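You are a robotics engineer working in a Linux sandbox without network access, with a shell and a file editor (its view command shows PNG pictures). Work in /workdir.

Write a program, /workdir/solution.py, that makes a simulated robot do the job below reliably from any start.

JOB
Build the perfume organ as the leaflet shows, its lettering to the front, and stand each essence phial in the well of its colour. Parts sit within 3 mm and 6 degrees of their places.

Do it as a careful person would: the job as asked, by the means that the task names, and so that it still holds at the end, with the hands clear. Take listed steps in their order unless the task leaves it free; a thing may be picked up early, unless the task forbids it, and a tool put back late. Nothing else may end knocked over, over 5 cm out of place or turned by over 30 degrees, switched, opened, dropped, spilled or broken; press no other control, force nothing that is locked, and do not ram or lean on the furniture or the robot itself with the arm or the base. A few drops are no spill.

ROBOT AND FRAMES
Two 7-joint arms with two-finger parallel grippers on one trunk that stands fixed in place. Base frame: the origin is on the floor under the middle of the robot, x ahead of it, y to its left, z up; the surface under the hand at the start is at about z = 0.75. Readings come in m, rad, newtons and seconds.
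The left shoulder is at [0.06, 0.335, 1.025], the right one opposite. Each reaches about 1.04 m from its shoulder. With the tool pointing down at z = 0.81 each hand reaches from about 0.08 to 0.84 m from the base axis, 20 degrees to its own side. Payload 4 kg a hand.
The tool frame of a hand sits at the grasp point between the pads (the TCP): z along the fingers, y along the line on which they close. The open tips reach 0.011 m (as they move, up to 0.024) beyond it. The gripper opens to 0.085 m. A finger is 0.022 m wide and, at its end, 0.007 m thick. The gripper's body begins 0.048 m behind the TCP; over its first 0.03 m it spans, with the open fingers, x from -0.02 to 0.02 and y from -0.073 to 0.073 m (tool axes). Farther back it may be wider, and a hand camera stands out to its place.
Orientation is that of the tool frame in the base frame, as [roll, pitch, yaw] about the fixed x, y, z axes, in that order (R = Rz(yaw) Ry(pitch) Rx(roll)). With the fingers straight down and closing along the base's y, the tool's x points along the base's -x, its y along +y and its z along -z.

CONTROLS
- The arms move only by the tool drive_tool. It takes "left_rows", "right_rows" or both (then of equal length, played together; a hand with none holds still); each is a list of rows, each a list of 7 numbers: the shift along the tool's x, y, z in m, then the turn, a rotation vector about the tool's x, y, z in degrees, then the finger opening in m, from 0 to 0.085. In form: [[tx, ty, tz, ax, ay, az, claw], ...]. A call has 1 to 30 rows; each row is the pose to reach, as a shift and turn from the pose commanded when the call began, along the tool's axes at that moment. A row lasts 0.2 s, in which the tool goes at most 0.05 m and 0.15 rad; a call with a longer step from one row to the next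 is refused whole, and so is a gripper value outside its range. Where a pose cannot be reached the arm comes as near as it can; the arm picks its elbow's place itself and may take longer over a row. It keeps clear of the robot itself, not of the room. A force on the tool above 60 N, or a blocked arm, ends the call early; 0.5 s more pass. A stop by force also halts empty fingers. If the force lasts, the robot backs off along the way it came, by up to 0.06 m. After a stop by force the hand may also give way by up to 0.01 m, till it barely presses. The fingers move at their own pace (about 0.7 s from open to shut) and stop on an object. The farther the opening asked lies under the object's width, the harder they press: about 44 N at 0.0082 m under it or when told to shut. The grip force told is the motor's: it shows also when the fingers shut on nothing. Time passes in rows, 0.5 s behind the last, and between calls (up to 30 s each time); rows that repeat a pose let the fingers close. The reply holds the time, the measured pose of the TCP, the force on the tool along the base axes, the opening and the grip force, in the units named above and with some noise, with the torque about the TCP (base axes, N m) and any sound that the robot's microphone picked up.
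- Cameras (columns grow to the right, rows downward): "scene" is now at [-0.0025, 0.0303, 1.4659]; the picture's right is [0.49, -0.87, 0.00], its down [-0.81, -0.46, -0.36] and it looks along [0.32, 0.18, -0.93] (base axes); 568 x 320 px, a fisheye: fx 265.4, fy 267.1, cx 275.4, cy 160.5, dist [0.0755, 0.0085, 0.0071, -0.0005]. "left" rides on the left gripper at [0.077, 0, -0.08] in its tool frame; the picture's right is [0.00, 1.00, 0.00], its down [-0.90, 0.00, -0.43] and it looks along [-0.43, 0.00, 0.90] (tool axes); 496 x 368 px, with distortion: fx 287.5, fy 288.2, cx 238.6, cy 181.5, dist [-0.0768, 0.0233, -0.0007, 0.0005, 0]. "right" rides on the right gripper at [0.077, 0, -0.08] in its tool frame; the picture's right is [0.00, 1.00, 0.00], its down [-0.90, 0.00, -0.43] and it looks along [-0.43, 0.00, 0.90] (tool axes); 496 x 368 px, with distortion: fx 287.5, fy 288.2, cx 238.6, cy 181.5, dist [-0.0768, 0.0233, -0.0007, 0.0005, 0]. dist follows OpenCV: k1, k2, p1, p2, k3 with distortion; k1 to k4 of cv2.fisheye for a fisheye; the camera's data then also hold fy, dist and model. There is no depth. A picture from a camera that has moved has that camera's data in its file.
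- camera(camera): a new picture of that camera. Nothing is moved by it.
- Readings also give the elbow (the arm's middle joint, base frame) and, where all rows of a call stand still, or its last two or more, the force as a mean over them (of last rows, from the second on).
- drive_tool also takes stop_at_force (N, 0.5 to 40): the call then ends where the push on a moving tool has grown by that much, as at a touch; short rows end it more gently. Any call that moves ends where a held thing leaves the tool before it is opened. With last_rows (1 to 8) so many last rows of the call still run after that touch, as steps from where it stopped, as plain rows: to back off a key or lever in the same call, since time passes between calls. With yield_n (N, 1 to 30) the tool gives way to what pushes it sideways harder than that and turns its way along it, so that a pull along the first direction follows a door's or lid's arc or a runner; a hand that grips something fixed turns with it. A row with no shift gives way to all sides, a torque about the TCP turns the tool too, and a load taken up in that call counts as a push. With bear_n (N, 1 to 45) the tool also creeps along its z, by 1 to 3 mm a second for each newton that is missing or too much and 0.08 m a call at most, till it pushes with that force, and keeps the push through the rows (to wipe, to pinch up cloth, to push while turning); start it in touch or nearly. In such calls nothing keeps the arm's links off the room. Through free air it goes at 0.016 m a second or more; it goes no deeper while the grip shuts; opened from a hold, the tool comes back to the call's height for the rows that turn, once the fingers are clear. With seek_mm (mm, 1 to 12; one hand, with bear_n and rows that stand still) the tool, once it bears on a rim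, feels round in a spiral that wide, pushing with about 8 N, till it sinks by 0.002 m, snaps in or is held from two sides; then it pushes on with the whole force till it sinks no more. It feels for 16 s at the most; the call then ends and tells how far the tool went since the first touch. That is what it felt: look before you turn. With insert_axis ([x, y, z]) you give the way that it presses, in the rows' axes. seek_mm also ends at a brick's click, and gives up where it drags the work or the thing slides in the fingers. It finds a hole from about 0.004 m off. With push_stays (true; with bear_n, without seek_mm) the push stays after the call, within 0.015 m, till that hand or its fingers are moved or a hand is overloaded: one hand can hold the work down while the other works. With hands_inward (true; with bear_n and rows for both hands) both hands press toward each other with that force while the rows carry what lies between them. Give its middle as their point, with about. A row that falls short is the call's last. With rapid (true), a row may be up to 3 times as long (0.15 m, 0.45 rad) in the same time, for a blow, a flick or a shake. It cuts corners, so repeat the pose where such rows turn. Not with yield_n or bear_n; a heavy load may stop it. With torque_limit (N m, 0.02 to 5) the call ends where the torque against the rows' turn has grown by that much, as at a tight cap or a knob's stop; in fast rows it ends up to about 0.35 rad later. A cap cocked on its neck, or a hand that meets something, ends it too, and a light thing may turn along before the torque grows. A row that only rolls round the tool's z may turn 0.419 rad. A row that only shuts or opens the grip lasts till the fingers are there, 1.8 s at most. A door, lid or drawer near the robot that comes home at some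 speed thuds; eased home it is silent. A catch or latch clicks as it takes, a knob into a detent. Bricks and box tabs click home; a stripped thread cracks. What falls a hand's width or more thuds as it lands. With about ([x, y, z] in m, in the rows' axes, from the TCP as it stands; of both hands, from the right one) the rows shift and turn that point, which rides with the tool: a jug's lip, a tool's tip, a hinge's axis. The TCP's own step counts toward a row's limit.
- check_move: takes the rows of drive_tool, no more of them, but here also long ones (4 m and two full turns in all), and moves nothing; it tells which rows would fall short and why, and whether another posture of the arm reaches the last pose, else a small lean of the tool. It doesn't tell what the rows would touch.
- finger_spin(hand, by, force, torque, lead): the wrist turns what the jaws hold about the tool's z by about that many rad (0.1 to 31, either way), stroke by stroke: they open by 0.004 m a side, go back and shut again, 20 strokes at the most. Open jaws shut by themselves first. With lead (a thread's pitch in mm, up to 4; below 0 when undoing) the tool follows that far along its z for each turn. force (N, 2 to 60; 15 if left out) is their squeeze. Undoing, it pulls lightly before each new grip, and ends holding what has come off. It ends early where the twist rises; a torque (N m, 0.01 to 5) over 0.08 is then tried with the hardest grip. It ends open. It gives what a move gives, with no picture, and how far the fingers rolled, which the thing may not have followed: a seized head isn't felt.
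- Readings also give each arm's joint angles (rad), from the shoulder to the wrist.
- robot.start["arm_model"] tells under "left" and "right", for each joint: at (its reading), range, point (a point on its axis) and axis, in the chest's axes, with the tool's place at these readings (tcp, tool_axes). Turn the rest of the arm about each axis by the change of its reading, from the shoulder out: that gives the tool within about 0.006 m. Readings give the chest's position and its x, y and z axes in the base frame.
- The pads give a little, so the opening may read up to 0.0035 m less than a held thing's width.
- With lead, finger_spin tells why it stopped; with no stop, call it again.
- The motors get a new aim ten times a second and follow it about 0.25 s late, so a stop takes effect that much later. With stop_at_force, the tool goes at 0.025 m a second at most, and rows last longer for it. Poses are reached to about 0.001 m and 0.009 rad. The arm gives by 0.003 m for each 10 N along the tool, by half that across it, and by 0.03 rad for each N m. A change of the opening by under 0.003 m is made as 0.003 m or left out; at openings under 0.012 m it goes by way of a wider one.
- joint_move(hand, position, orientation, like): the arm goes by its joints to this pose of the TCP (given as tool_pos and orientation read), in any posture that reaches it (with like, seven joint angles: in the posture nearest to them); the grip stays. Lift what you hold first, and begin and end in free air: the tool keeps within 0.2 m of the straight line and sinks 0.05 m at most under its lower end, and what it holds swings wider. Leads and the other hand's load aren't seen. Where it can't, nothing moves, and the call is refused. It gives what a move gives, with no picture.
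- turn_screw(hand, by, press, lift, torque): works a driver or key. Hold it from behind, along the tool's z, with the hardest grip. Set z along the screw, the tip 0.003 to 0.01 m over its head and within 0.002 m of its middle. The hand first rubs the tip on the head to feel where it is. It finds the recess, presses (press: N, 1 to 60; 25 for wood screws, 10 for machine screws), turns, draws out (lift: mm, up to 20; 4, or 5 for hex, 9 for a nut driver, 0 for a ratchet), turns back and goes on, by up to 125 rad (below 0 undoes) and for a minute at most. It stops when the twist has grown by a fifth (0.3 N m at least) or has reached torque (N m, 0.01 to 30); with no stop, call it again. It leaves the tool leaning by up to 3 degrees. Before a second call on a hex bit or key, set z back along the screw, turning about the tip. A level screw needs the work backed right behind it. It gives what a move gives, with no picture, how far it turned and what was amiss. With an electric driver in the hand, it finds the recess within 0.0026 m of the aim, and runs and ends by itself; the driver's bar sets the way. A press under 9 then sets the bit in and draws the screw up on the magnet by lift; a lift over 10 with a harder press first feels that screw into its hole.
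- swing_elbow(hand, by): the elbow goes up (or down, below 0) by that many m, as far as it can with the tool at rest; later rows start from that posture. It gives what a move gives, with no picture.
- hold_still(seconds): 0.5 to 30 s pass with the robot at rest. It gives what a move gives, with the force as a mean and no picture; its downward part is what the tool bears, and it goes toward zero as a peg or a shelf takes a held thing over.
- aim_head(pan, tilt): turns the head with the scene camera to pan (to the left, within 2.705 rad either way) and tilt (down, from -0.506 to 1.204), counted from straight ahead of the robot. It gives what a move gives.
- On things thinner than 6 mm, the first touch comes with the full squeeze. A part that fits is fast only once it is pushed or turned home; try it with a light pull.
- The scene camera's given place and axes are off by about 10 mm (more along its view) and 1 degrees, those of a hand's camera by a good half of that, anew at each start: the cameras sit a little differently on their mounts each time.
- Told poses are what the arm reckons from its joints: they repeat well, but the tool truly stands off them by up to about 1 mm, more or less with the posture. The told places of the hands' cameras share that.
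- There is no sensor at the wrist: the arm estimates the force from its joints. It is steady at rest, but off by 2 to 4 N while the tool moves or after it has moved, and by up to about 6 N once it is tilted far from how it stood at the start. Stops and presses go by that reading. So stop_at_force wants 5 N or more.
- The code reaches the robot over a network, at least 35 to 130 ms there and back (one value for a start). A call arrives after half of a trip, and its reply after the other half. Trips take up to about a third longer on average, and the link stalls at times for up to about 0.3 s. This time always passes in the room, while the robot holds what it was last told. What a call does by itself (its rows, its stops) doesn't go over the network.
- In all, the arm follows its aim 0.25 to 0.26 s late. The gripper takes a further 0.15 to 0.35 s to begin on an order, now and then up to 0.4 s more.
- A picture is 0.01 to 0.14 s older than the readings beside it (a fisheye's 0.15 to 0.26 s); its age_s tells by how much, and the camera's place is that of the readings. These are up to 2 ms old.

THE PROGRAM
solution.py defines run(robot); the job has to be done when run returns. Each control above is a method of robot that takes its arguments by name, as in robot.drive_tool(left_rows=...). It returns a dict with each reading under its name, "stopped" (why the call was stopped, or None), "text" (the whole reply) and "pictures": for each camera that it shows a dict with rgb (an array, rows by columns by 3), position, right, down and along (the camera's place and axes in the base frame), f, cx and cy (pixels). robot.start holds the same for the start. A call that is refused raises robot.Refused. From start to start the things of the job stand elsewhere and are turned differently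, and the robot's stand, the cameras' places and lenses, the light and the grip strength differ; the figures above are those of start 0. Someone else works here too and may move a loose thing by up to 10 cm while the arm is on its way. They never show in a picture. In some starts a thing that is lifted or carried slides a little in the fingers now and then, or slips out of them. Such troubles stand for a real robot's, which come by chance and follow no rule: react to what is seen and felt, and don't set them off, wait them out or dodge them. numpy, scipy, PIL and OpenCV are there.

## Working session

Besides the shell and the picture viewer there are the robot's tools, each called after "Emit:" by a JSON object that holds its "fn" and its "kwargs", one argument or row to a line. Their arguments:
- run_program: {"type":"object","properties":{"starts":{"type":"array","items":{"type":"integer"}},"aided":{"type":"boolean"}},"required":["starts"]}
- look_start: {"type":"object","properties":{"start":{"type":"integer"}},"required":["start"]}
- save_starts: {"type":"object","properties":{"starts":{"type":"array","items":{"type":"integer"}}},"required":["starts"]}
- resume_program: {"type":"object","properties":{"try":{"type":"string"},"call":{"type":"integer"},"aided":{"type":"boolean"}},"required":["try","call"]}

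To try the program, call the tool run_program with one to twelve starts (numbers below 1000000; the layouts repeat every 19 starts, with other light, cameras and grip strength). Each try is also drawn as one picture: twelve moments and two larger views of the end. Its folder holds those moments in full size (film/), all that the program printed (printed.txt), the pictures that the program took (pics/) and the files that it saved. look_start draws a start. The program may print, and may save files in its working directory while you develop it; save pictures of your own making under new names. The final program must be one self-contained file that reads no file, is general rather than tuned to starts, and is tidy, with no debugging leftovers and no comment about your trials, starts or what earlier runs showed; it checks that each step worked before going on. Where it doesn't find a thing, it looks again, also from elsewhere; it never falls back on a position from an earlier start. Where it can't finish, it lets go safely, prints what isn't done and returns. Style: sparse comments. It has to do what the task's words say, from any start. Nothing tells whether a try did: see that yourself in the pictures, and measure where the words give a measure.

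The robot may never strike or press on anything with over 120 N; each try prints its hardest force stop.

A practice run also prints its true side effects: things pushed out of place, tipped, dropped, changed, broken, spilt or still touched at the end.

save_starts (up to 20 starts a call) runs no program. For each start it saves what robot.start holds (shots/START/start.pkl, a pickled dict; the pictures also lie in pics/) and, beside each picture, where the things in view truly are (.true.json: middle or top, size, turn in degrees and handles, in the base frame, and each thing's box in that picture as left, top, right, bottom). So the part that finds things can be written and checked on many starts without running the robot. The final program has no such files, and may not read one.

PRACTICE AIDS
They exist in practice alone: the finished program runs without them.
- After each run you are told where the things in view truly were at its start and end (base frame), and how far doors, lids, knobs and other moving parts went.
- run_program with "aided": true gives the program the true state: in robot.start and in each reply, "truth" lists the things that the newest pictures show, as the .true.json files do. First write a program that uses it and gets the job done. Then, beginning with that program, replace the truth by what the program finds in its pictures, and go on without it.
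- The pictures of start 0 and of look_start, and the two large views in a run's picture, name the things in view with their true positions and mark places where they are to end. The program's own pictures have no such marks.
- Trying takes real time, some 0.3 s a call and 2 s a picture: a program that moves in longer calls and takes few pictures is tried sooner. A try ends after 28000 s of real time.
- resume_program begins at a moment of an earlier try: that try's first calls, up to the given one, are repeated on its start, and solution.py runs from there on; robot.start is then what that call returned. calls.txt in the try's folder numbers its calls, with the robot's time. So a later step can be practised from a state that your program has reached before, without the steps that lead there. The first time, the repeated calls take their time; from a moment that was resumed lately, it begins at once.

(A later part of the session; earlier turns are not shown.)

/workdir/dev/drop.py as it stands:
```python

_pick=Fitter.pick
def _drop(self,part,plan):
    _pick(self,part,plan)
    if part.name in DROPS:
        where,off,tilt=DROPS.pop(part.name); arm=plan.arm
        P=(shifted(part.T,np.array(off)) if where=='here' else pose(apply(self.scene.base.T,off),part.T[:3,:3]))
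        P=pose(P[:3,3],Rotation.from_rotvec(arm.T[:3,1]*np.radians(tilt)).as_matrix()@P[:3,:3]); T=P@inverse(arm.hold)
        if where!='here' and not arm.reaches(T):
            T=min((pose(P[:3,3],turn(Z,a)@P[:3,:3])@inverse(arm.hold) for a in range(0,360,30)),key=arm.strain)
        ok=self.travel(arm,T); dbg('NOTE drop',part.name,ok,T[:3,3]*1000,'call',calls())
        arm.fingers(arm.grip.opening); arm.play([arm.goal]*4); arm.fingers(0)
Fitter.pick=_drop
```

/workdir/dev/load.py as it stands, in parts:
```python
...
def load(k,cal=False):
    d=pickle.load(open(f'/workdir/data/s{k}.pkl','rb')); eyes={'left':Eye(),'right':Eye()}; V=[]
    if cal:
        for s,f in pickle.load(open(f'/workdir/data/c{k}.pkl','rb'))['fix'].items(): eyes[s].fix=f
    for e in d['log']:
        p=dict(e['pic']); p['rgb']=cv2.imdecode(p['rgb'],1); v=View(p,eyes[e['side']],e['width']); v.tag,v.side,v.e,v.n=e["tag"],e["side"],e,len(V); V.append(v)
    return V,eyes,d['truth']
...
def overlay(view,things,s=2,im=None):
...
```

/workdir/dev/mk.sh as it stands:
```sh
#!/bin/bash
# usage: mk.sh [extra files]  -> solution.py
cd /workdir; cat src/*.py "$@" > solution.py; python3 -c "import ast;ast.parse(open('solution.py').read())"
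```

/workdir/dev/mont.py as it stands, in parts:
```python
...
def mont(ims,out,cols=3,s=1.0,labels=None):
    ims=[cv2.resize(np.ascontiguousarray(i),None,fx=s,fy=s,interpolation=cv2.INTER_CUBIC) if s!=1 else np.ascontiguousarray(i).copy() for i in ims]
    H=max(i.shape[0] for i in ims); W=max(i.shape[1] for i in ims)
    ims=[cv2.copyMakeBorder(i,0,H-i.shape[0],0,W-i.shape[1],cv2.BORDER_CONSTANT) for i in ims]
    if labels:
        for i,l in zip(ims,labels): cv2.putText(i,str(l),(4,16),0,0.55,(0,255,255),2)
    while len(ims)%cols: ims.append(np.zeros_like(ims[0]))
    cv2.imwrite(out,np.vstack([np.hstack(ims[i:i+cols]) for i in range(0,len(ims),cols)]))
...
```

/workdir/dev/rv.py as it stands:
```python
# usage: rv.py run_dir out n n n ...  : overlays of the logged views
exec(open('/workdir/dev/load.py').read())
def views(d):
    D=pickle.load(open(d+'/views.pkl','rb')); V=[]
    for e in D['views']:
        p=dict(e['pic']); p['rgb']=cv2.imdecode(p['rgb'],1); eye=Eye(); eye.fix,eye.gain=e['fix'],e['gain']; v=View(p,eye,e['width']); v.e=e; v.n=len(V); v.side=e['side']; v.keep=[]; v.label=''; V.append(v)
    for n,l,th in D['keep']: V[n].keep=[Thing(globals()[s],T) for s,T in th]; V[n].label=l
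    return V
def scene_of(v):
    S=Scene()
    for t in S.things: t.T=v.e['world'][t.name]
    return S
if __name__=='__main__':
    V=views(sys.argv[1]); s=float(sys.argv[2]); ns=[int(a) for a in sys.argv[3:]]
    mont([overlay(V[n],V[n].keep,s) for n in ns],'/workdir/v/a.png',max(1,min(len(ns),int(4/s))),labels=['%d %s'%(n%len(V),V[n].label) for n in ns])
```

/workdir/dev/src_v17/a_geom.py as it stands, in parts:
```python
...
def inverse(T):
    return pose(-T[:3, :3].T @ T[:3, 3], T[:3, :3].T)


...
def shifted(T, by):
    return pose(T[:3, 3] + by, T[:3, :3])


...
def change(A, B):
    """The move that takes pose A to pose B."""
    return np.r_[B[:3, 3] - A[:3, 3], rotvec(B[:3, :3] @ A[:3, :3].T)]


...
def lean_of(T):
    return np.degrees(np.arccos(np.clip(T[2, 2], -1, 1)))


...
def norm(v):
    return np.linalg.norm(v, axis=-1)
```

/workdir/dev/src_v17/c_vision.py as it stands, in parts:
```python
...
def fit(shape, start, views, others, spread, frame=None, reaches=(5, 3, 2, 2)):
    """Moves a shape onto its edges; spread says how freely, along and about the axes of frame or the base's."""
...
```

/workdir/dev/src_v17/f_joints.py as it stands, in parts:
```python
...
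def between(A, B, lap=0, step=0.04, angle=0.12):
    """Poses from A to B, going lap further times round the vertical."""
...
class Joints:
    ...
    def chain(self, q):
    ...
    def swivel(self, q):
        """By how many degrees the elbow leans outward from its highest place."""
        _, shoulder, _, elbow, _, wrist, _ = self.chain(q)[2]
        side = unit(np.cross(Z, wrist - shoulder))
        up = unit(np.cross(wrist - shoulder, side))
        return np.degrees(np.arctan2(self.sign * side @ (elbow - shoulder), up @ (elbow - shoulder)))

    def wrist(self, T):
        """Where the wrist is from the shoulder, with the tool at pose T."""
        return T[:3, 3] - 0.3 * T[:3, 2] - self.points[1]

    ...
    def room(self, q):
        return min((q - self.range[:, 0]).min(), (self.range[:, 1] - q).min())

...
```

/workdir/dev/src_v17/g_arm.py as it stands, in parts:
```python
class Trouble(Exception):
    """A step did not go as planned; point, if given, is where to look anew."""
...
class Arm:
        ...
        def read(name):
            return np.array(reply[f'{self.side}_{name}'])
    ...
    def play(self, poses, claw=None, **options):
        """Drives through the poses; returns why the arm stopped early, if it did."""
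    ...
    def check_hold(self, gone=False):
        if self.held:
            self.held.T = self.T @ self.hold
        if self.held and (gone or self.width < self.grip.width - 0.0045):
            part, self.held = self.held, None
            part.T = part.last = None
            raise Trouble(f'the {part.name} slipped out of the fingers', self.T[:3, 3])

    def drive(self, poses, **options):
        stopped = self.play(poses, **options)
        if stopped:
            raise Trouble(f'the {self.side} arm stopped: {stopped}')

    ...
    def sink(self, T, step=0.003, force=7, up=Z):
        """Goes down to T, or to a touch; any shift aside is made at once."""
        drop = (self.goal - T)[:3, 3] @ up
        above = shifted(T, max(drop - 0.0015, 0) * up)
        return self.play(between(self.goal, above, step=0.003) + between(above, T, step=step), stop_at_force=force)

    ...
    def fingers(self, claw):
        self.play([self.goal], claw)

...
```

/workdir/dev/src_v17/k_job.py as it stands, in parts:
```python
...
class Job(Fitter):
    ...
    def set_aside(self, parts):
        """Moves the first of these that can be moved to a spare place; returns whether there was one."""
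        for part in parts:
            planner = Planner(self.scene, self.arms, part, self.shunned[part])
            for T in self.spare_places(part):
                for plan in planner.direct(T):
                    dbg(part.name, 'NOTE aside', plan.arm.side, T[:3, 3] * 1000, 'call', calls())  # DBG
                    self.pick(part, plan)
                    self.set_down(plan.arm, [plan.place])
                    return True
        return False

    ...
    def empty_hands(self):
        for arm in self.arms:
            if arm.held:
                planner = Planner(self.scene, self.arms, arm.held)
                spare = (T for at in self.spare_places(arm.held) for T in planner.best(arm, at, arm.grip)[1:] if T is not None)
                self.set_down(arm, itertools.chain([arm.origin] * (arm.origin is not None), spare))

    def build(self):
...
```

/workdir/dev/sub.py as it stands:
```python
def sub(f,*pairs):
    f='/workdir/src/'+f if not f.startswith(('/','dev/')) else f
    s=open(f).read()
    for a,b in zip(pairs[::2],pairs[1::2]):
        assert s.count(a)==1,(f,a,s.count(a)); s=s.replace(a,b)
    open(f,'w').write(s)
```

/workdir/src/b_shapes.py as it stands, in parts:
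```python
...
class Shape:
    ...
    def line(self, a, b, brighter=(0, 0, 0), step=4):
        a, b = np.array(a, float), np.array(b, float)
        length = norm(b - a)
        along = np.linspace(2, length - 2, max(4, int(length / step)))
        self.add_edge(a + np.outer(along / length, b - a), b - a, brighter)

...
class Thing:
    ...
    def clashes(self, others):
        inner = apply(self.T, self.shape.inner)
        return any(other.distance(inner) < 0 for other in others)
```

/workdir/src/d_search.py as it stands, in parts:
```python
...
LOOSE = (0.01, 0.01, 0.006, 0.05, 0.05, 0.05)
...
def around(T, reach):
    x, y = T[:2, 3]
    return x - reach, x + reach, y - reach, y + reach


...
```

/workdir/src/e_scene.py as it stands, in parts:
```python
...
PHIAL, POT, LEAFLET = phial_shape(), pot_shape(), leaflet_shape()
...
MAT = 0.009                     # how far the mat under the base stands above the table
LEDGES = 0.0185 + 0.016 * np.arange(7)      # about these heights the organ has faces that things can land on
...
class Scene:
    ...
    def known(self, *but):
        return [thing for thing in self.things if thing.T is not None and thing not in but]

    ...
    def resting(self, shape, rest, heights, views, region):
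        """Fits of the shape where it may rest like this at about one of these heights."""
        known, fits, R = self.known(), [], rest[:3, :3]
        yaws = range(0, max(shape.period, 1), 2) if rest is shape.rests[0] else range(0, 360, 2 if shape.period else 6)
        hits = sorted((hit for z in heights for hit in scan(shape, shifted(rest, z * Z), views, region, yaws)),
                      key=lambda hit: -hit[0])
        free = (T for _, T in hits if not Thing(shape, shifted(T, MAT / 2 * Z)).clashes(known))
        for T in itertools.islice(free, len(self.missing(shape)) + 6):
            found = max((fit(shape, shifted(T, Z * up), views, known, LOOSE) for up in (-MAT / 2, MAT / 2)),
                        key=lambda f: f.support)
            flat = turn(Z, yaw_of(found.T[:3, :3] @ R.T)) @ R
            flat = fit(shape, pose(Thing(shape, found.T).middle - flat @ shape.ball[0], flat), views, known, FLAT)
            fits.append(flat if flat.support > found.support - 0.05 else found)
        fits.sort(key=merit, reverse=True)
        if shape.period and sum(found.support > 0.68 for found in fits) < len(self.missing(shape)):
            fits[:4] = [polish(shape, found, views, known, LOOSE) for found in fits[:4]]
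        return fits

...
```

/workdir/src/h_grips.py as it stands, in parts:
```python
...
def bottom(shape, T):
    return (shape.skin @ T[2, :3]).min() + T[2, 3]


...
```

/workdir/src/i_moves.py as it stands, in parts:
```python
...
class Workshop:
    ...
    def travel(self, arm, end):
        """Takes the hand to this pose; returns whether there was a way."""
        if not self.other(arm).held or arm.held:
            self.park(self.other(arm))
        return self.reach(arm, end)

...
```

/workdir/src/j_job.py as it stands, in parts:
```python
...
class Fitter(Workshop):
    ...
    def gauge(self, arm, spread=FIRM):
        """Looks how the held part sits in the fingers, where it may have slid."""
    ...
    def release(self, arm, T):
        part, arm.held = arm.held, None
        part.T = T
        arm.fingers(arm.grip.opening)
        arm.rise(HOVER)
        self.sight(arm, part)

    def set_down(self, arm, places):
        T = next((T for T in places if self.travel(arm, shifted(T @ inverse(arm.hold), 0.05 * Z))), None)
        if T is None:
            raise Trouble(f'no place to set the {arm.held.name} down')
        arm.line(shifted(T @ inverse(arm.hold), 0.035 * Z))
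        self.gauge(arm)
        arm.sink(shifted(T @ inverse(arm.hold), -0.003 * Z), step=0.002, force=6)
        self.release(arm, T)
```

```bash
cd /workdir && cat > /tmp/t.py <<'EOF'
exec(open('/workdir/dev/rv.py').read().split("if __name__")[0])
V=views('runs/025_start62')
for a,b,reg in ((159,165,.22),(82,88,.22),(165,177,1)):
    vs=V[a:b]; S=scene_of(V[a+1]); known=S.known()
    for rest in PHIAL.rests[2:4]:
        f=S.resting(PHIAL,rest,S.level+LEDGES,vs,around(S.base.T,.15))[0]
        for k in range(4):
            t=Thing(PHIAL,f.T); print('%.0f'%lean_of(rest),'%.2f'%f.support,f.count,t.middle*1000,'%.0f'%lean_of(f.T),t.clashes(known))
            f=fit(PHIAL,f.T,vs,known,LOOSE)
        print()
mont([overlay(v,[Thing(PHIAL,f.T)],1.33) for v in V[159:165]],'/workdir/v/a.png',3)
EOF
python3 /tmp/t.py
```

```text
22 0.68 401 [419.76  10.91 800.73] 21 False
22 0.74 420 [418.31  11.4  801.88] 25 False
22 0.74 426 [418.26  11.38 801.88] 25 False
22 0.75 422 [418.25  11.37 801.88] 25 False

45 0.59 494 [414.77  10.83 804.32] 37 False
45 0.77 444 [416.66  12.05 802.76] 30 False
45 0.76 439 [416.94  12.28 802.73] 30 False
45 0.76 439 [416.94  12.28 802.74] 30 False

22 0.74 425 [419.17  11.6  801.27] 22 False
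22 0.76 439 [418.1   11.79 801.91] 26 False
22 0.77 446 [417.74  11.99 802.18] 27 False
22 0.76 449 [417.63  12.01 802.26] 27 False

45 0.67 514 [413.95  12.67 804.49] 39 False
45 0.86 492 [415.89  12.69 803.25] 33 False
45 0.77 479 [416.8   12.55 802.54] 30 False
45 0.77 466 [417.25  12.17 802.44] 28 False

22 0.80 426 [418.35  11.62 801.96] 25 False
22 0.81 428 [418.33  11.61 801.98] 25 False
22 0.79 429 [418.31  11.57 801.99] 25 False
22 0.80 429 [418.31  11.61 801.99] 25 False

45 0.84 480 [416.03  12.35 803.34] 33 False
45 0.75 440 [417.34  12.24 802.88] 28 False
45 0.78 434 [417.74  12.11 802.65] 27 False
45 0.78 430 [418.12  11.84 802.23] 26 False
```

```bash
cd /workdir && python3 - <<'EOF'
exec(open('/workdir/dev/sub.py').read())
sub('e_scene.py', """                        key=lambda f: f.support)
""", """                        key=lambda f: f.support)
            if found.support > 0.42:
                found = fit(shape, found.T, views, known, LOOSE)
""")
sub('/workdir/dev/drop.py', "ok=self.travel(arm,T);", "ok=arm.line(T) if where=='here' else self.travel(arm,T); assert ok is not False;")
EOF
cat > /tmp/d1.py <<'EOF'
DROPS={'yellow phial':('here',(-0.02,0.02,0.05),35),'green phial':('base',(0.06,-0.085,0.13),30),'white phial':('base',(-0.03,0.0,0.2),10),'red phial':('here',(0,-0.01,0.0),50),'purple phial':('base',(0.05,0.012,0.19),0),'strip pot':('here',(0.06,0,0.02),50)}
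EOF
dev/mk.sh dev/dbg.py /tmp/d1.py dev/drop.py /tmp/s62.py; cat dev/t_search.py | head -30
```

```text
exec(open('dev/load.py').read())
for k in [int(a) for a in sys.argv[1:]] or STARTS:
    V,eyes,tr,c=loadn(k); views=[v for v in V if v.tag!='close']
    S=Scene(); S.base.T=c['base']['right']; t0=time.time(); S.search(views)
    o=[]
    for p in S.known():
        m=[t for t in tr.values() if t['name'].split()[0]==p.name.split()[0] and t['name'].split()[-1]==p.name.split()[-1] or 'cheek' in t['name'] and 'cheek' in p.name]
        if m:
            e=min(norm(np.array(t['centre'][:2])-p.middle[:2]) for t in m); dy=wrap(yaw_of(p.T)-m[0]['yaw']) if p.shape.period else 0
            if e>.003 or abs(dy)>2: o.append('%s e%.0f dy%.0f'%(p.name,e*1000,dy))
    print(k,'%.0fs'%(time.time()-t0),'missing',[p.name for p in S.missing()],'bad',o,flush=True)
    pickle.dump({p.name:p.T for p in S.things},open(f'data/w{k}.pkl','wb'))
```

Emit:
{"fn": "resume_program", "kwargs": {
  "try": "023_start62",
  "call": 187,
  "aided": true
}}

```text
start 62: the program ran to its end; ended at 368 s after 13 calls; force stops 0; side effects: or yellow is still touched; picture: runs/026_start62/film.png
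truly, at the start (base frame, m): organ base middle [0.488, 0.1, 0.77], turned -90.0 degrees; stepped cheek middle [0.576, -0.218, 0.845], turned -180.0 degrees; stepped cheek middle [0.628, -0.218, 0.845], turned -180.0 degrees; green tier middle [0.479, 0.39, 0.767], turned -90.0 degrees; brown essence phial middle [0.461, -0.272, 0.788], turned -69.0 degrees; black essence phial middle [0.393, -0.203, 0.788], turned -111.0 degrees; teal essence phial middle [0.519, -0.154, 0.788], turned -43.0 degrees; grey essence phial middle [0.461, -0.095, 0.788], turned -108.0 degrees; pink tier middle [0.555, 0.39, 0.767], turned -90.0 degrees; red essence phial middle [0.403, -0.095, 0.788], turned -160.0 degrees; purple essence phial middle [0.519, -0.272, 0.788], turned -17.0 degrees; pink essence phial middle [0.461, -0.154, 0.788], turned -95.0 degrees; blue essence phial middle [0.403, -0.272, 0.788], turned -121.0 degrees; cream tier middle [0.403, 0.39, 0.767], turned -90.0 degrees; yellow essence phial middle [0.519, -0.213, 0.788], turned -30.0 degrees; green essence phial middle [0.461, -0.213, 0.788], turned -82.0 degrees
truly, at the end (base frame, m): organ base middle [0.488, 0.1, 0.77], turned -90.0 degrees; stepped cheek middle [0.509, 0.212, 0.859], turned -90.0 degrees; green tier middle [0.452, 0.1, 0.801], turned -90.0 degrees; brown essence phial middle [0.461, -0.272, 0.788], turned -69.0 degrees; black essence phial middle [0.393, -0.203, 0.788], turned -111.0 degrees; teal essence phial middle [0.519, -0.154, 0.788], turned -43.0 degrees; grey essence phial middle [0.461, -0.095, 0.788], turned -108.0 degrees; pink tier middle [0.501, 0.1, 0.833], turned -90.0 degrees; red essence phial middle [0.403, -0.095, 0.788], turned -160.0 degrees; purple essence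 phial middle [0.519, -0.272, 0.788], turned -17.0 degrees; pink essence phial middle [0.461, -0.154, 0.788], turned -95.0 degrees; blue essence phial middle [0.403, -0.272, 0.788], turned -121.0 degrees; cream tier middle [0.549, 0.1, 0.865], turned -90.0 degrees; yellow essence phial middle [0.508, -0.209, 0.839], turned -29.0 degrees; green essence phial middle [0.461, -0.213, 0.788], turned -82.0 degrees; white essence phial middle [0.403, -0.154, 0.788], turned -147.0 degrees
the left arm stopped: fell short
no place to set the yellow phial down
no place to set the yellow phial down
no place to set the yellow phial down
no place to set the yellow phial down
no place to set the yellow phial down
no place to set the yellow phial down
no place to set the yellow phial down
no place to set the yellow phial down
the left arm finds no way aside
Not in place: yellow phial, green phial, white phial, orange phial, red phial, purple phial, pink phial, blue phial, brown phial, black phial, teal phial, grey phial, strip pot
calls 13 sim 368.1 pics 5 real 43
```

```bash
cd /workdir && python3 - <<'EOF'
exec(open('/workdir/dev/sub.py').read())
sub('g_arm.py', """            part.T = part.last = None
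""", """            part.T = part.last = None
            self.fingers(self.grip.opening)
""", """    def drive(self, poses, **options):
        stopped = self.play(poses, **options)
        if stopped:
""", """    def drive(self, poses):
        \"\"\"Drives through the poses; if that fails, goes back the way it came.\"\"\"
        way = [self.goal, *poses]
        stopped = self.play(poses)
        if stopped:
            last = np.argmin([norm(change(self.T, T) * [1, 1, 1, 0.3, 0.3, 0.3]) for T in way])
            self.play(between(self.goal, way[last], step=0.012) + way[last::-1])
""")
sub('j_job.py', """        T = next((T for T in places if self.travel(arm, shifted(T @ inverse(arm.hold), 0.05 * Z))), None)
        if T is None:
            raise Trouble(f'no place to set the {arm.held.name} down')
        arm.line(shifted(T @ inverse(arm.hold), 0.035 * Z))
        self.gauge(arm)
        arm.sink(shifted(T @ inverse(arm.hold), -0.003 * Z), step=0.002, force=6)
        self.release(arm, T)
""", """        \"\"\"Leaves the held part at the first of these poses that the arm gets to; returns whether there was one.\"\"\"
        T = next((T for T in places if self.travel(arm, shifted(T @ inverse(arm.hold), 0.05 * Z))), None)
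        if T is not None:
            arm.line(shifted(T @ inverse(arm.hold), 0.035 * Z))
            self.gauge(arm)
            arm.sink(shifted(T @ inverse(arm.hold), -0.003 * Z), step=0.002, force=6)
            self.release(arm, T)
        return T is not None

    def lower(self, arm):
        \"\"\"Leaves the held part on whatever is under it.\"\"\"
        part = arm.held
        arm.sink(shifted(arm.goal, (self.scene.level - 2 * MAT - bottom(part.shape, part.T)) * Z), force=6)
        self.release(arm, part.T)
""")
sub('k_job.py', """                    self.set_down(plan.arm, [plan.place])
                    return True
""", """                    return self.set_down(plan.arm, [plan.place])
""", """                self.set_down(arm, itertools.chain([arm.origin] * (arm.origin is not None), spare))
""", """                if not self.set_down(arm, itertools.chain([arm.origin] * (arm.origin is not None), spare)):
                    self.lower(arm)
""")
EOF
grep -n "\.drive(" src/*.py
cat > /tmp/d1.py <<'EOF'
DROPS={'yellow phial':('here',(-0.02,0.02,0.05),35),'orange phial':('here',(-0.02,0.02,0.05),-35),'green phial':('base',(0.06,-0.085,0.13),30),'white phial':('base',(-0.03,0.0,0.2),10),'red phial':('here',(0,-0.01,0.0),-50),'purple phial':('base',(0.05,0.012,0.19),0),'strip pot':('here',(0.06,0,0.02),-50)}
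EOF
dev/mk.sh dev/dbg.py /tmp/d1.py dev/drop.py /tmp/s62.py
```

```text
src/g_arm.py:98:        self.drive(between(self.goal, T, step=step))
src/i_moves.py:34:            arm.drive(way)
src/i_moves.py:42:            arm.drive(way)
src/j_job.py:133:            arm.drive(between(arm.goal, tool(depth + 0.02), step=0.012, angle=0.06))
```

Emit:
{"fn": "resume_program", "kwargs": {
  "try": "023_start62",
  "call": 187,
  "aided": true
}}

```text
start 62: the program ran to its end; ended at 829 s after 218 calls; force stops 0; side effects: none; picture: runs/027_start62/film.png
truly, at the start (base frame, m): organ base middle [0.488, 0.1, 0.77], turned -90.0 degrees; stepped cheek middle [0.576, -0.218, 0.845], turned -180.0 degrees; stepped cheek middle [0.628, -0.218, 0.845], turned -180.0 degrees; green tier middle [0.479, 0.39, 0.767], turned -90.0 degrees; brown essence phial middle [0.461, -0.272, 0.788], turned -69.0 degrees; black essence phial middle [0.393, -0.203, 0.788], turned -111.0 degrees; teal essence phial middle [0.519, -0.154, 0.788], turned -43.0 degrees; grey essence phial middle [0.461, -0.095, 0.788], turned -108.0 degrees; pink tier middle [0.555, 0.39, 0.767], turned -90.0 degrees; red essence phial middle [0.403, -0.095, 0.788], turned -160.0 degrees; purple essence phial middle [0.519, -0.272, 0.788], turned -17.0 degrees; pink essence phial middle [0.461, -0.154, 0.788], turned -95.0 degrees; blue essence phial middle [0.403, -0.272, 0.788], turned -121.0 degrees; cream tier middle [0.403, 0.39, 0.767], turned -90.0 degrees; yellow essence phial middle [0.519, -0.213, 0.788], turned -30.0 degrees; green essence phial middle [0.461, -0.213, 0.788], turned -82.0 degrees
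truly, at the end (base frame, m): organ base middle [0.488, 0.1, 0.77], turned -90.0 degrees; stepped cheek middle [0.51, -0.012, 0.859], turned -90.0 degrees; stepped cheek middle [0.509, 0.212, 0.859], turned -90.0 degrees; green tier middle [0.453, 0.1, 0.801], turned -90.0 degrees; brown essence phial middle [0.461, -0.272, 0.788], turned -69.0 degrees; black essence phial middle [0.393, -0.203, 0.788], turned -111.0 degrees; teal essence phial middle [0.519, -0.154, 0.788], turned -43.0 degrees; grey essence phial middle [0.461, -0.213, 0.788], turned -144.0 degrees; pink tier middle [0.501, 0.1, 0.833], turned -90.0 degrees; red essence phial middle [0.424, -0.129, 0.772], turned -145.0 degrees; purple essence phial middle [0.519, -0.272, 0.788], turned -17.0 degrees; pink essence phial middle [0.461, -0.154, 0.788], turned -95.0 degrees; blue essence phial middle [0.403, -0.272, 0.788], turned -121.0 degrees; cream tier middle [0.549, 0.1, 0.865], turned -90.0 degrees; yellow essence phial middle [0.549, 0.175, 0.89], turned 1.0 degrees; green essence phial middle [0.548, 0.125, 0.89], turned -133.0 degrees
the left arm stopped: fell short
the green phial slipped out of the fingers
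the white phial slipped out of the fingers
no grip for the white phial
the orange phial slipped out of the fingers
the left arm stopped: fell short
the left arm stopped: fell short
no way to the red phial
the left arm finds no way aside
the left arm finds no way aside
the left arm finds no way aside
no way to the pink phial
the left arm finds no way aside
the left arm finds no way aside
the white phial is in the way
the white phial is in the way
the left arm finds no way aside
the left arm finds no way aside
the left arm finds no way aside
Not in place: white phial, orange phial, red phial, purple phial, pink phial, blue phial, brown phial, black phial, teal phial, grey phial, strip pot
calls 218 sim 829.0 pics 64 real 401
```

```bash
cd /workdir && grep -v "confirm\|nb \|refit\| hand \| seat \| grip " runs/027_start62/log.txt | cut -c1-150; python3 - <<'EOF'
import pickle
C=pickle.load(open('runs/027_start62/views.pkl','rb'))['calls']
for c in C:
    if c[0]>150 and c[1]!='camera': print(c[0],c[1],c[2],str(c[3])[:70],c[4][:3],c[4][3])
EOF
```

```text
yellow phial left 3.8 call 2
TROUBLE 14 ('the left arm stopped: fell short',) None
yellow phial left 3.9 call 21
 in [-0.9 -0.1 -0.4 -3.2  0.8  4.3] [-0.9  1.9  3. ] None
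green phial left 3.1 call 42
NOTE drop green phial True [403.8  10.5 947.8] call 53
  SOUND 54 ['heard: thud']
TROUBLE 57 ('the green phial slipped out of the fingers',) None
  found green phial 0.88 hue 0.6 lean 45 [388.7  16.9 779.7]
green phial right 1.8 left 1.4 call 71
 in [-0.1  0.2 -0.8 -1.3 -3.4  1.5] [-0.2  0.8  0. ] stopped in row 19 
white phial left 2.1 call 109
NOTE drop white phial True [ 483.1  140.1 1025.5] call 121
  SOUND 122 ['heard: thud']
TROUBLE 125 ('the white phial slipped out of the fingers',) None
  found white phial 0.88 hue 0.0 lean 90 [468.6 150.2 820.9]
orange phial right 2.3 call 154
NOTE drop orange phial None [534. -98. 890.] call 167
TROUBLE 171 ('the orange phial slipped out of the fingers',) None
  found orange phial 0.80 hue 0.5 lean 90 [507.9 -78.6 770.7]
  found orange phial 0.80 hue 0.5 lean 90 [507.9 -78.6 770.7]
grey phial NOTE aside right [ 462.2 -212.9  759.2] call 185
red phial left 1.6 call 202
TROUBLE 214 ('the left arm stopped: fell short',) None
TROUBLE 218 ('the left arm stopped: fell short',) None
red phial left 2.9 call 218
TROUBLE 218 ('no way to the red phial',) None
purple phial right 2.2 call 218
TROUBLE 218 ('the left arm finds no way aside',) None
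purple phial right 2.4 call 218
TROUBLE 218 ('the left arm finds no way aside',) None
pink phial right 2.0 call 218
TROUBLE 218 ('the left arm finds no way aside',) None
pink phial left 2.0 call 218
TROUBLE 218 ('no way to the pink phial',) None
blue phial right 1.6 call 218
TROUBLE 218 ('the left arm finds no way aside',) None
blue phial right 2.0 call 218
TROUBLE 218 ('the left arm finds no way aside',) None
TROUBLE 218 ('the white phial is in the way',) None
TROUBLE 218 ('the white phial is in the way',) None
black phial right 2.0 call 218
TROUBLE 218 ('the left arm finds no way aside',) None
black phial right 2.2 call 218
TROUBLE 218 ('the left arm finds no way aside',) None
151 drive_tool 677.1 None [[0.5051, 0.1945, 0.9825], 0.0341, [0.2, -0.2, -3.0]] [0.4203, -0.5601, 1.1209]
153 drive_tool 681.2 None [[0.4387, 0.2245, 0.9825], 0.0341, [-0.4, 0.4, -1.4]] [0.4203, -0.5601, 1.1208]
155 drive_tool 686.5 None [[0.4383, 0.2247, 1.1302], 0.0341, [-0.9, 1.4, -3.2]] [0.4203, -0.5601, 1.121]
156 joint_move 690.0 None [[0.4387, 0.2244, 1.1297], 0.0341, [1.3, 1.9, -0.7]] [0.4203, -0.5602, 1.1208]
157 drive_tool 694.4 None [[0.4187, 0.5606, 1.1192], 0.0341, [1.6, 1.5, -2.2]] [0.4204, -0.56, 1.1209]
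158 drive_tool 698.3 None [[0.4189, 0.5596, 1.1196], 0.0341, [0.4, 1.1, -2.7]] [0.5204, -0.0956, 0.8968]
159 drive_tool 699.3 None [[0.4189, 0.5595, 1.1196], 0.0341, [0.3, 1.0, -2.7]] [0.5211, -0.0958, 0.8968]
161 drive_tool 701.0 None [[0.4189, 0.5595, 1.1196], 0.0341, [0.4, 0.9, -2.7]] [0.522, -0.0959, 0.8493]
163 drive_tool 703.6 None [[0.4189, 0.5595, 1.1196], 0.0341, [0.3, 0.9, -2.7]] [0.5221, -0.0956, 0.8255]
165 drive_tool 705.1 None [[0.4189, 0.5595, 1.1196], 0.0341, [0.3, 1.0, -2.7]] [0.5232, -0.0959, 0.8257]
166 drive_tool 706.5 None [[0.4189, 0.5595, 1.1196], 0.0341, [0.3, 1.0, -2.6]] [0.5229, -0.0962, 0.8555]
167 drive_tool 708.3 None [[0.4188, 0.5595, 1.1196], 0.0341, [0.3, 1.3, -1.9]] [0.5339, -0.0988, 0.8909]
168 drive_tool 709.7 None [[0.4189, 0.5595, 1.1195], 0.0341, [0.4, 1.2, -1.9]] [0.5341, -0.0984, 0.8909]
169 drive_tool 711.1 None [[0.4189, 0.5595, 1.1196], 0.0341, [0.3, 1.2, -1.8]] [0.5341, -0.0984, 0.8909]
170 drive_tool 712.5 None [[0.4189, 0.5595, 1.1196], 0.0341, [0.4, 1.1, -1.8]] [0.5341, -0.0984, 0.8909]
171 drive_tool 714.0 None [[0.4189, 0.5595, 1.1196], 0.0341, [0.2, 1.2, -1.8]] [0.5341, -0.0983, 0.8909]
172 drive_tool 719.6 None [[0.4189, 0.5595, 1.1196], 0.0341, [-1.1, 1.2, -1.6]] [0.4793, -0.0893, 0.9705]
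173 drive_tool 725.0 None [[0.4189, 0.5595, 1.1196], 0.0341, [0.0, -0.3, -1.7]] [0.4834, -0.0846, 1.0073]
174 drive_tool 728.9 None [[0.4189, 0.5595, 1.1196], 0.0341, [0.3, -0.7, -2.7]] [0.4861, -0.082, 1.0314]
176 drive_tool 731.7 None [[0.4189, 0.5595, 1.1196], 0.0341, [0.4, -0.7, -2.2]] [0.5169, -0.05, 1.0303]
178 drive_tool 734.0 None [[0.4189, 0.5595, 1.1196], 0.0341, [0.3, -0.7, -2.2]] [0.5521, -0.0505, 1.0306]
180 drive_tool 736.8 None [[0.4189, 0.5595, 1.1196], 0.0341, [0.4, -0.8, -2.1]] [0.5831, -0.0814, 1.0311]
182 drive_tool 739.2 None [[0.4189, 0.5595, 1.1196], 0.0341, [0.6, -0.3, -2.6]] [0.5837, -0.1171, 1.031]
184 drive_tool 743.2 None [[0.4189, 0.5595, 1.1196], 0.0341, [1.1, -0.3, -2.2]] [0.5168, -0.1487, 1.0303]
186 drive_tool 778.8 None [[0.4189, 0.5595, 1.1196], 0.0341, [0.6, -0.3, -2.2]] [0.4678, -0.1021, 0.9115]
187 drive_tool 780.2 None [[0.4189, 0.5596, 1.1195], 0.0341, [0.6, -0.1, -1.6]] [0.4615, -0.0959, 0.896]
188 drive_tool 781.0 None [[0.4189, 0.5595, 1.1196], 0.0341, [0.5, 0.0, -1.7]] [0.4616, -0.0958, 0.8963]
190 drive_tool 782.7 None [[0.4189, 0.5595, 1.1196], 0.0341, [0.5, 0.0, -1.7]] [0.4608, -0.0954, 0.8484]
192 drive_tool 785.5 None [[0.4189, 0.5595, 1.1196], 0.0341, [0.5, -0.1, -1.6]] [0.4611, -0.095, 0.825]
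194 drive_tool 787.0 None [[0.4189, 0.5595, 1.1196], 0.0341, [0.5, -0.1, -1.5]] [0.461, -0.0949, 0.8254]
195 drive_tool 788.4 None [[0.4189, 0.5595, 1.1196], 0.0341, [0.6, -0.1, -1.6]] [0.4609, -0.0947, 0.8557]
196 drive_tool 791.0 None [[0.4189, 0.5595, 1.1196], 0.0341, [0.8, 0.9, -0.5]] [0.4607, -0.2127, 0.8758]
197 drive_tool 792.0 None [[0.4189, 0.5595, 1.1196], 0.0341, [0.8, 0.9, -0.6]] [0.4607, -0.212, 0.8604]
199 drive_tool 796.8 stopped in row 19 (right hand): the force on the tool changed by as mu [[0.4189, 0.5595, 1.1196], 0.0341, [0.7, 0.9, -0.5]] [0.4612, -0.2131, 0.8256]
200 drive_tool 798.0 None [[0.4189, 0.5595, 1.1196], 0.0341, [0.7, 0.9, -0.5]] [0.4612, -0.2131, 0.8256]
201 drive_tool 799.8 None [[0.4189, 0.5595, 1.1196], 0.0341, [0.7, 1.0, -0.3]] [0.4616, -0.2131, 0.8954]
203 drive_tool 804.0 None [[0.419, 0.5594, 1.1196], 0.0341, [1.6, 1.2, -0.6]] [0.4186, -0.5603, 1.1198]
204 drive_tool 808.8 None [[0.4037, -0.0962, 0.8959], 0.0341, [-0.6, 0.6, -3.0]] [0.4185, -0.5601, 1.1197]
205 drive_tool 809.6 None [[0.4041, -0.0967, 0.8968], 0.0341, [-1.0, 0.4, -3.2]] [0.4185, -0.5599, 1.1198]
207 drive_tool 811.3 None [[0.4028, -0.0954, 0.8493], 0.0341, [0.5, -0.1, -4.3]] [0.4185, -0.56, 1.1198]
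209 drive_tool 813.9 None [[0.4031, -0.0949, 0.8258], 0.0341, [0.0, -1.2, -1.7]] [0.4185, -0.5601, 1.1197]
211 drive_tool 815.5 None [[0.403, -0.0949, 0.8259], 0.0192, [0.1, -1.1, -1.5]] [0.4185, -0.56, 1.1197]
212 drive_tool 816.9 None [[0.4031, -0.0939, 0.8563], 0.0192, [1.6, 0.3, -2.9]] [0.4185, -0.56, 1.1197]
213 drive_tool 818.9 None [[0.419, -0.1234, 0.8427], 0.0192, [1.2, -0.5, -2.5]] [0.4184, -0.5601, 1.1198]
214 drive_tool 819.8 None [[0.419, -0.1234, 0.8423], 0.0192, [0.1, -0.2, -3.6]] [0.4185, -0.56, 1.1197]
215 drive_tool 824.6 stopped in row 10 (left hand): the force on the tool changed by as muc [[0.4198, -0.1232, 0.8232], 0.0192, [2.3, 0.9, -1.9]] [0.4185, -0.56, 1.1198]
216 drive_tool 825.9 None [[0.4198, -0.1232, 0.8232], 0.0341, [2.5, 0.9, -2.5]] [0.4185, -0.56, 1.1197]
217 drive_tool 827.3 None [[0.4189, -0.1227, 0.8573], 0.0341, [0.2, -2.5, -2.2]] [0.4185, -0.56, 1.1197]
218 drive_tool 829.0 None [[0.4195, -0.1228, 0.8235], 0.0341, [0.5, 0.3, -2.3]] [0.4184, -0.56, 1.1198]
```

View /workdir/runs/027_start62/film.png

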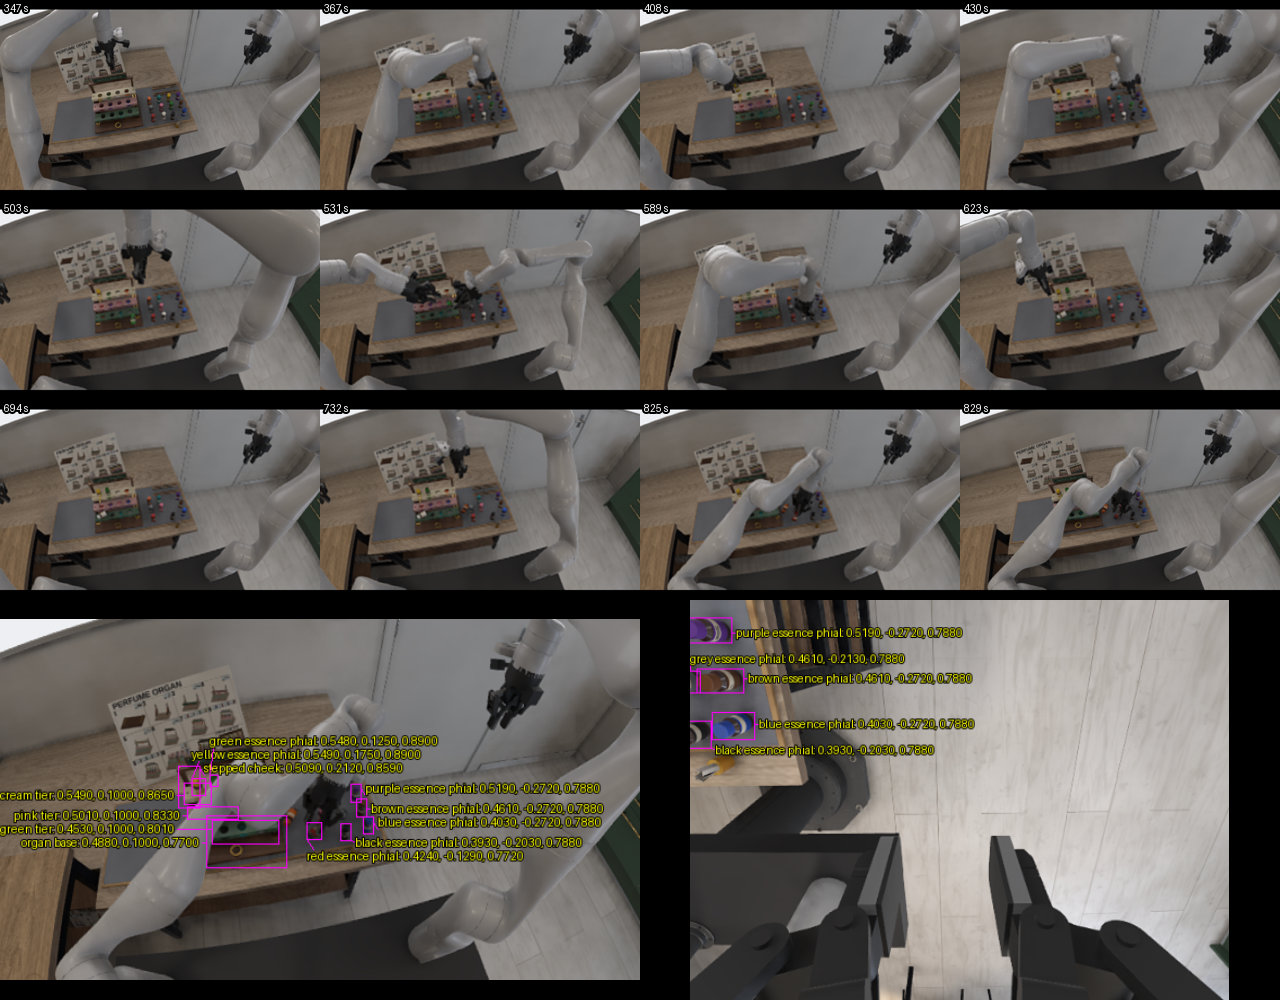

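```bash
cd /workdir && tail -12 runs/027_start62/calls.txt | cut -c1-200; cat > /tmp/probe.py <<'EOF'

def run(robot):
    a=Arm(robot,'left'); print(a.q, a.joints.room(a.q), a.joints.range.T, norm(a.joints.wrist(a.T)), a.joints.swivel(a.q)); print(robot.start['text'][:900])
EOF
dev/mk.sh /tmp/probe.py
```

```text
394 811.3 s drive_tool
395 811.4 s camera
396 813.9 s drive_tool
397 814.0 s camera
398 815.5 s drive_tool
399 816.9 s drive_tool
400 818.9 s drive_tool
401 819.8 s drive_tool
402 824.6 s drive_tool
403 825.9 s drive_tool
404 827.3 s drive_tool
405 829.0 s drive_tool
```

Emit:
{"fn": "resume_program", "kwargs": {
  "try": "027_start62",
  "call": 400,
  "aided": true
}}

```text
start 62: the program ran to its end; ended at 819 s after 0 calls; force stops 0; side effects: or red is still touched; picture: runs/028_start62/film.png
truly, at the start (base frame, m): organ base middle [0.488, 0.1, 0.77], turned -90.0 degrees; stepped cheek middle [0.576, -0.218, 0.845], turned -180.0 degrees; stepped cheek middle [0.628, -0.218, 0.845], turned -180.0 degrees; green tier middle [0.479, 0.39, 0.767], turned -90.0 degrees; brown essence phial middle [0.461, -0.272, 0.788], turned -69.0 degrees; black essence phial middle [0.393, -0.203, 0.788], turned -111.0 degrees; teal essence phial middle [0.519, -0.154, 0.788], turned -43.0 degrees; grey essence phial middle [0.461, -0.095, 0.788], turned -108.0 degrees; pink tier middle [0.555, 0.39, 0.767], turned -90.0 degrees; red essence phial middle [0.403, -0.095, 0.788], turned -160.0 degrees; purple essence phial middle [0.519, -0.272, 0.788], turned -17.0 degrees; pink essence phial middle [0.461, -0.154, 0.788], turned -95.0 degrees; blue essence phial middle [0.403, -0.272, 0.788], turned -121.0 degrees; cream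 tier middle [0.403, 0.39, 0.767], turned -90.0 degrees; yellow essence phial middle [0.519, -0.213, 0.788], turned -30.0 degrees; green essence phial middle [0.461, -0.213, 0.788], turned -82.0 degrees
truly, at the end (base frame, m): organ base middle [0.488, 0.1, 0.77], turned -90.0 degrees; stepped cheek middle [0.51, -0.012, 0.859], turned -90.0 degrees; stepped cheek middle [0.509, 0.212, 0.859], turned -90.0 degrees; green tier middle [0.453, 0.1, 0.801], turned -90.0 degrees; brown essence phial middle [0.461, -0.272, 0.788], turned -69.0 degrees; black essence phial middle [0.393, -0.203, 0.788], turned -111.0 degrees; grey essence phial middle [0.461, -0.213, 0.788], turned -144.0 degrees; pink tier middle [0.501, 0.1, 0.833], turned -90.0 degrees; red essence phial middle [0.409, -0.109, 0.809], turned -158.0 degrees; purple essence phial middle [0.519, -0.272, 0.788], turned -17.0 degrees; blue essence phial middle [0.403, -0.272, 0.788], turned -121.0 degrees; cream tier middle [0.549, 0.1, 0.865], turned -90.0 degrees; yellow essence phial middle [0.549, 0.175, 0.89], turned 1.0 degrees; orange essence phial middle [0.483, -0.062, 0.772], turned -124.0 degrees; name crest middle [0.582, 0.1, 0.956], turned -90.0 degrees; strip holder middle [0.342, -0.219, 0.782], turned 85.0 degrees
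[ 0.857  1.374 -0.628  0.236  0.602  2.065 -0.023] -0.02295999999999987 [[-3.05433 -2.19911 -3.05433  0.03491 -3.05433 -2.04204 -3.05433]
 [ 3.05433  2.19911  3.05433  2.53073  3.05433  2.04204  3.05433]] 0.72822476967426 39.59360793348275
time_s: 818.9
left_tool_pos: [0.4189, -0.1236, 0.8426]
left_orientation: [3.14, 0.489, -0.976]
left_contact_force: [1.2, -0.5, -2.5]
left_moment: [0.26, 0.15, 0.01]
left_width: 0.0192
left_gripper_force: 40.3
left_joint angles: [0.857, 1.374, -0.628, 0.236, 0.602, 2.065, -0.023]
left_elbow: [0.3351, 0.023, 1.111]
left hand out of reach, approached as far as the arm can: row 5 (row 5: joint 6 at its end (1 is at the shoulder); short by 0.004 m and 0.052 rad)
right_tool_pos: [0.4182, -0.5604, 1.1198]
right_orientation: [-3.14, 0.004, -0.003]
right_contact_force: [0.6, 1.0, 3.3]
right_moment: [-0.07, 0.19, 0.02]
right_width: 0.0344
right_gripper_force: 0.1
right_joint angles: [-0.681, 0.278, -0.152, 1.299, 0.042, 1.573, 0.531]
right_elbow: [0.1449, -0.4058, 1.43]
left joints allow a turn about the tool's z of: [3.142, -2.967]
chest position: [-0.0, 0.0, 1.0248]
chest axes: [[1.0, 0.0, 0.0],
```

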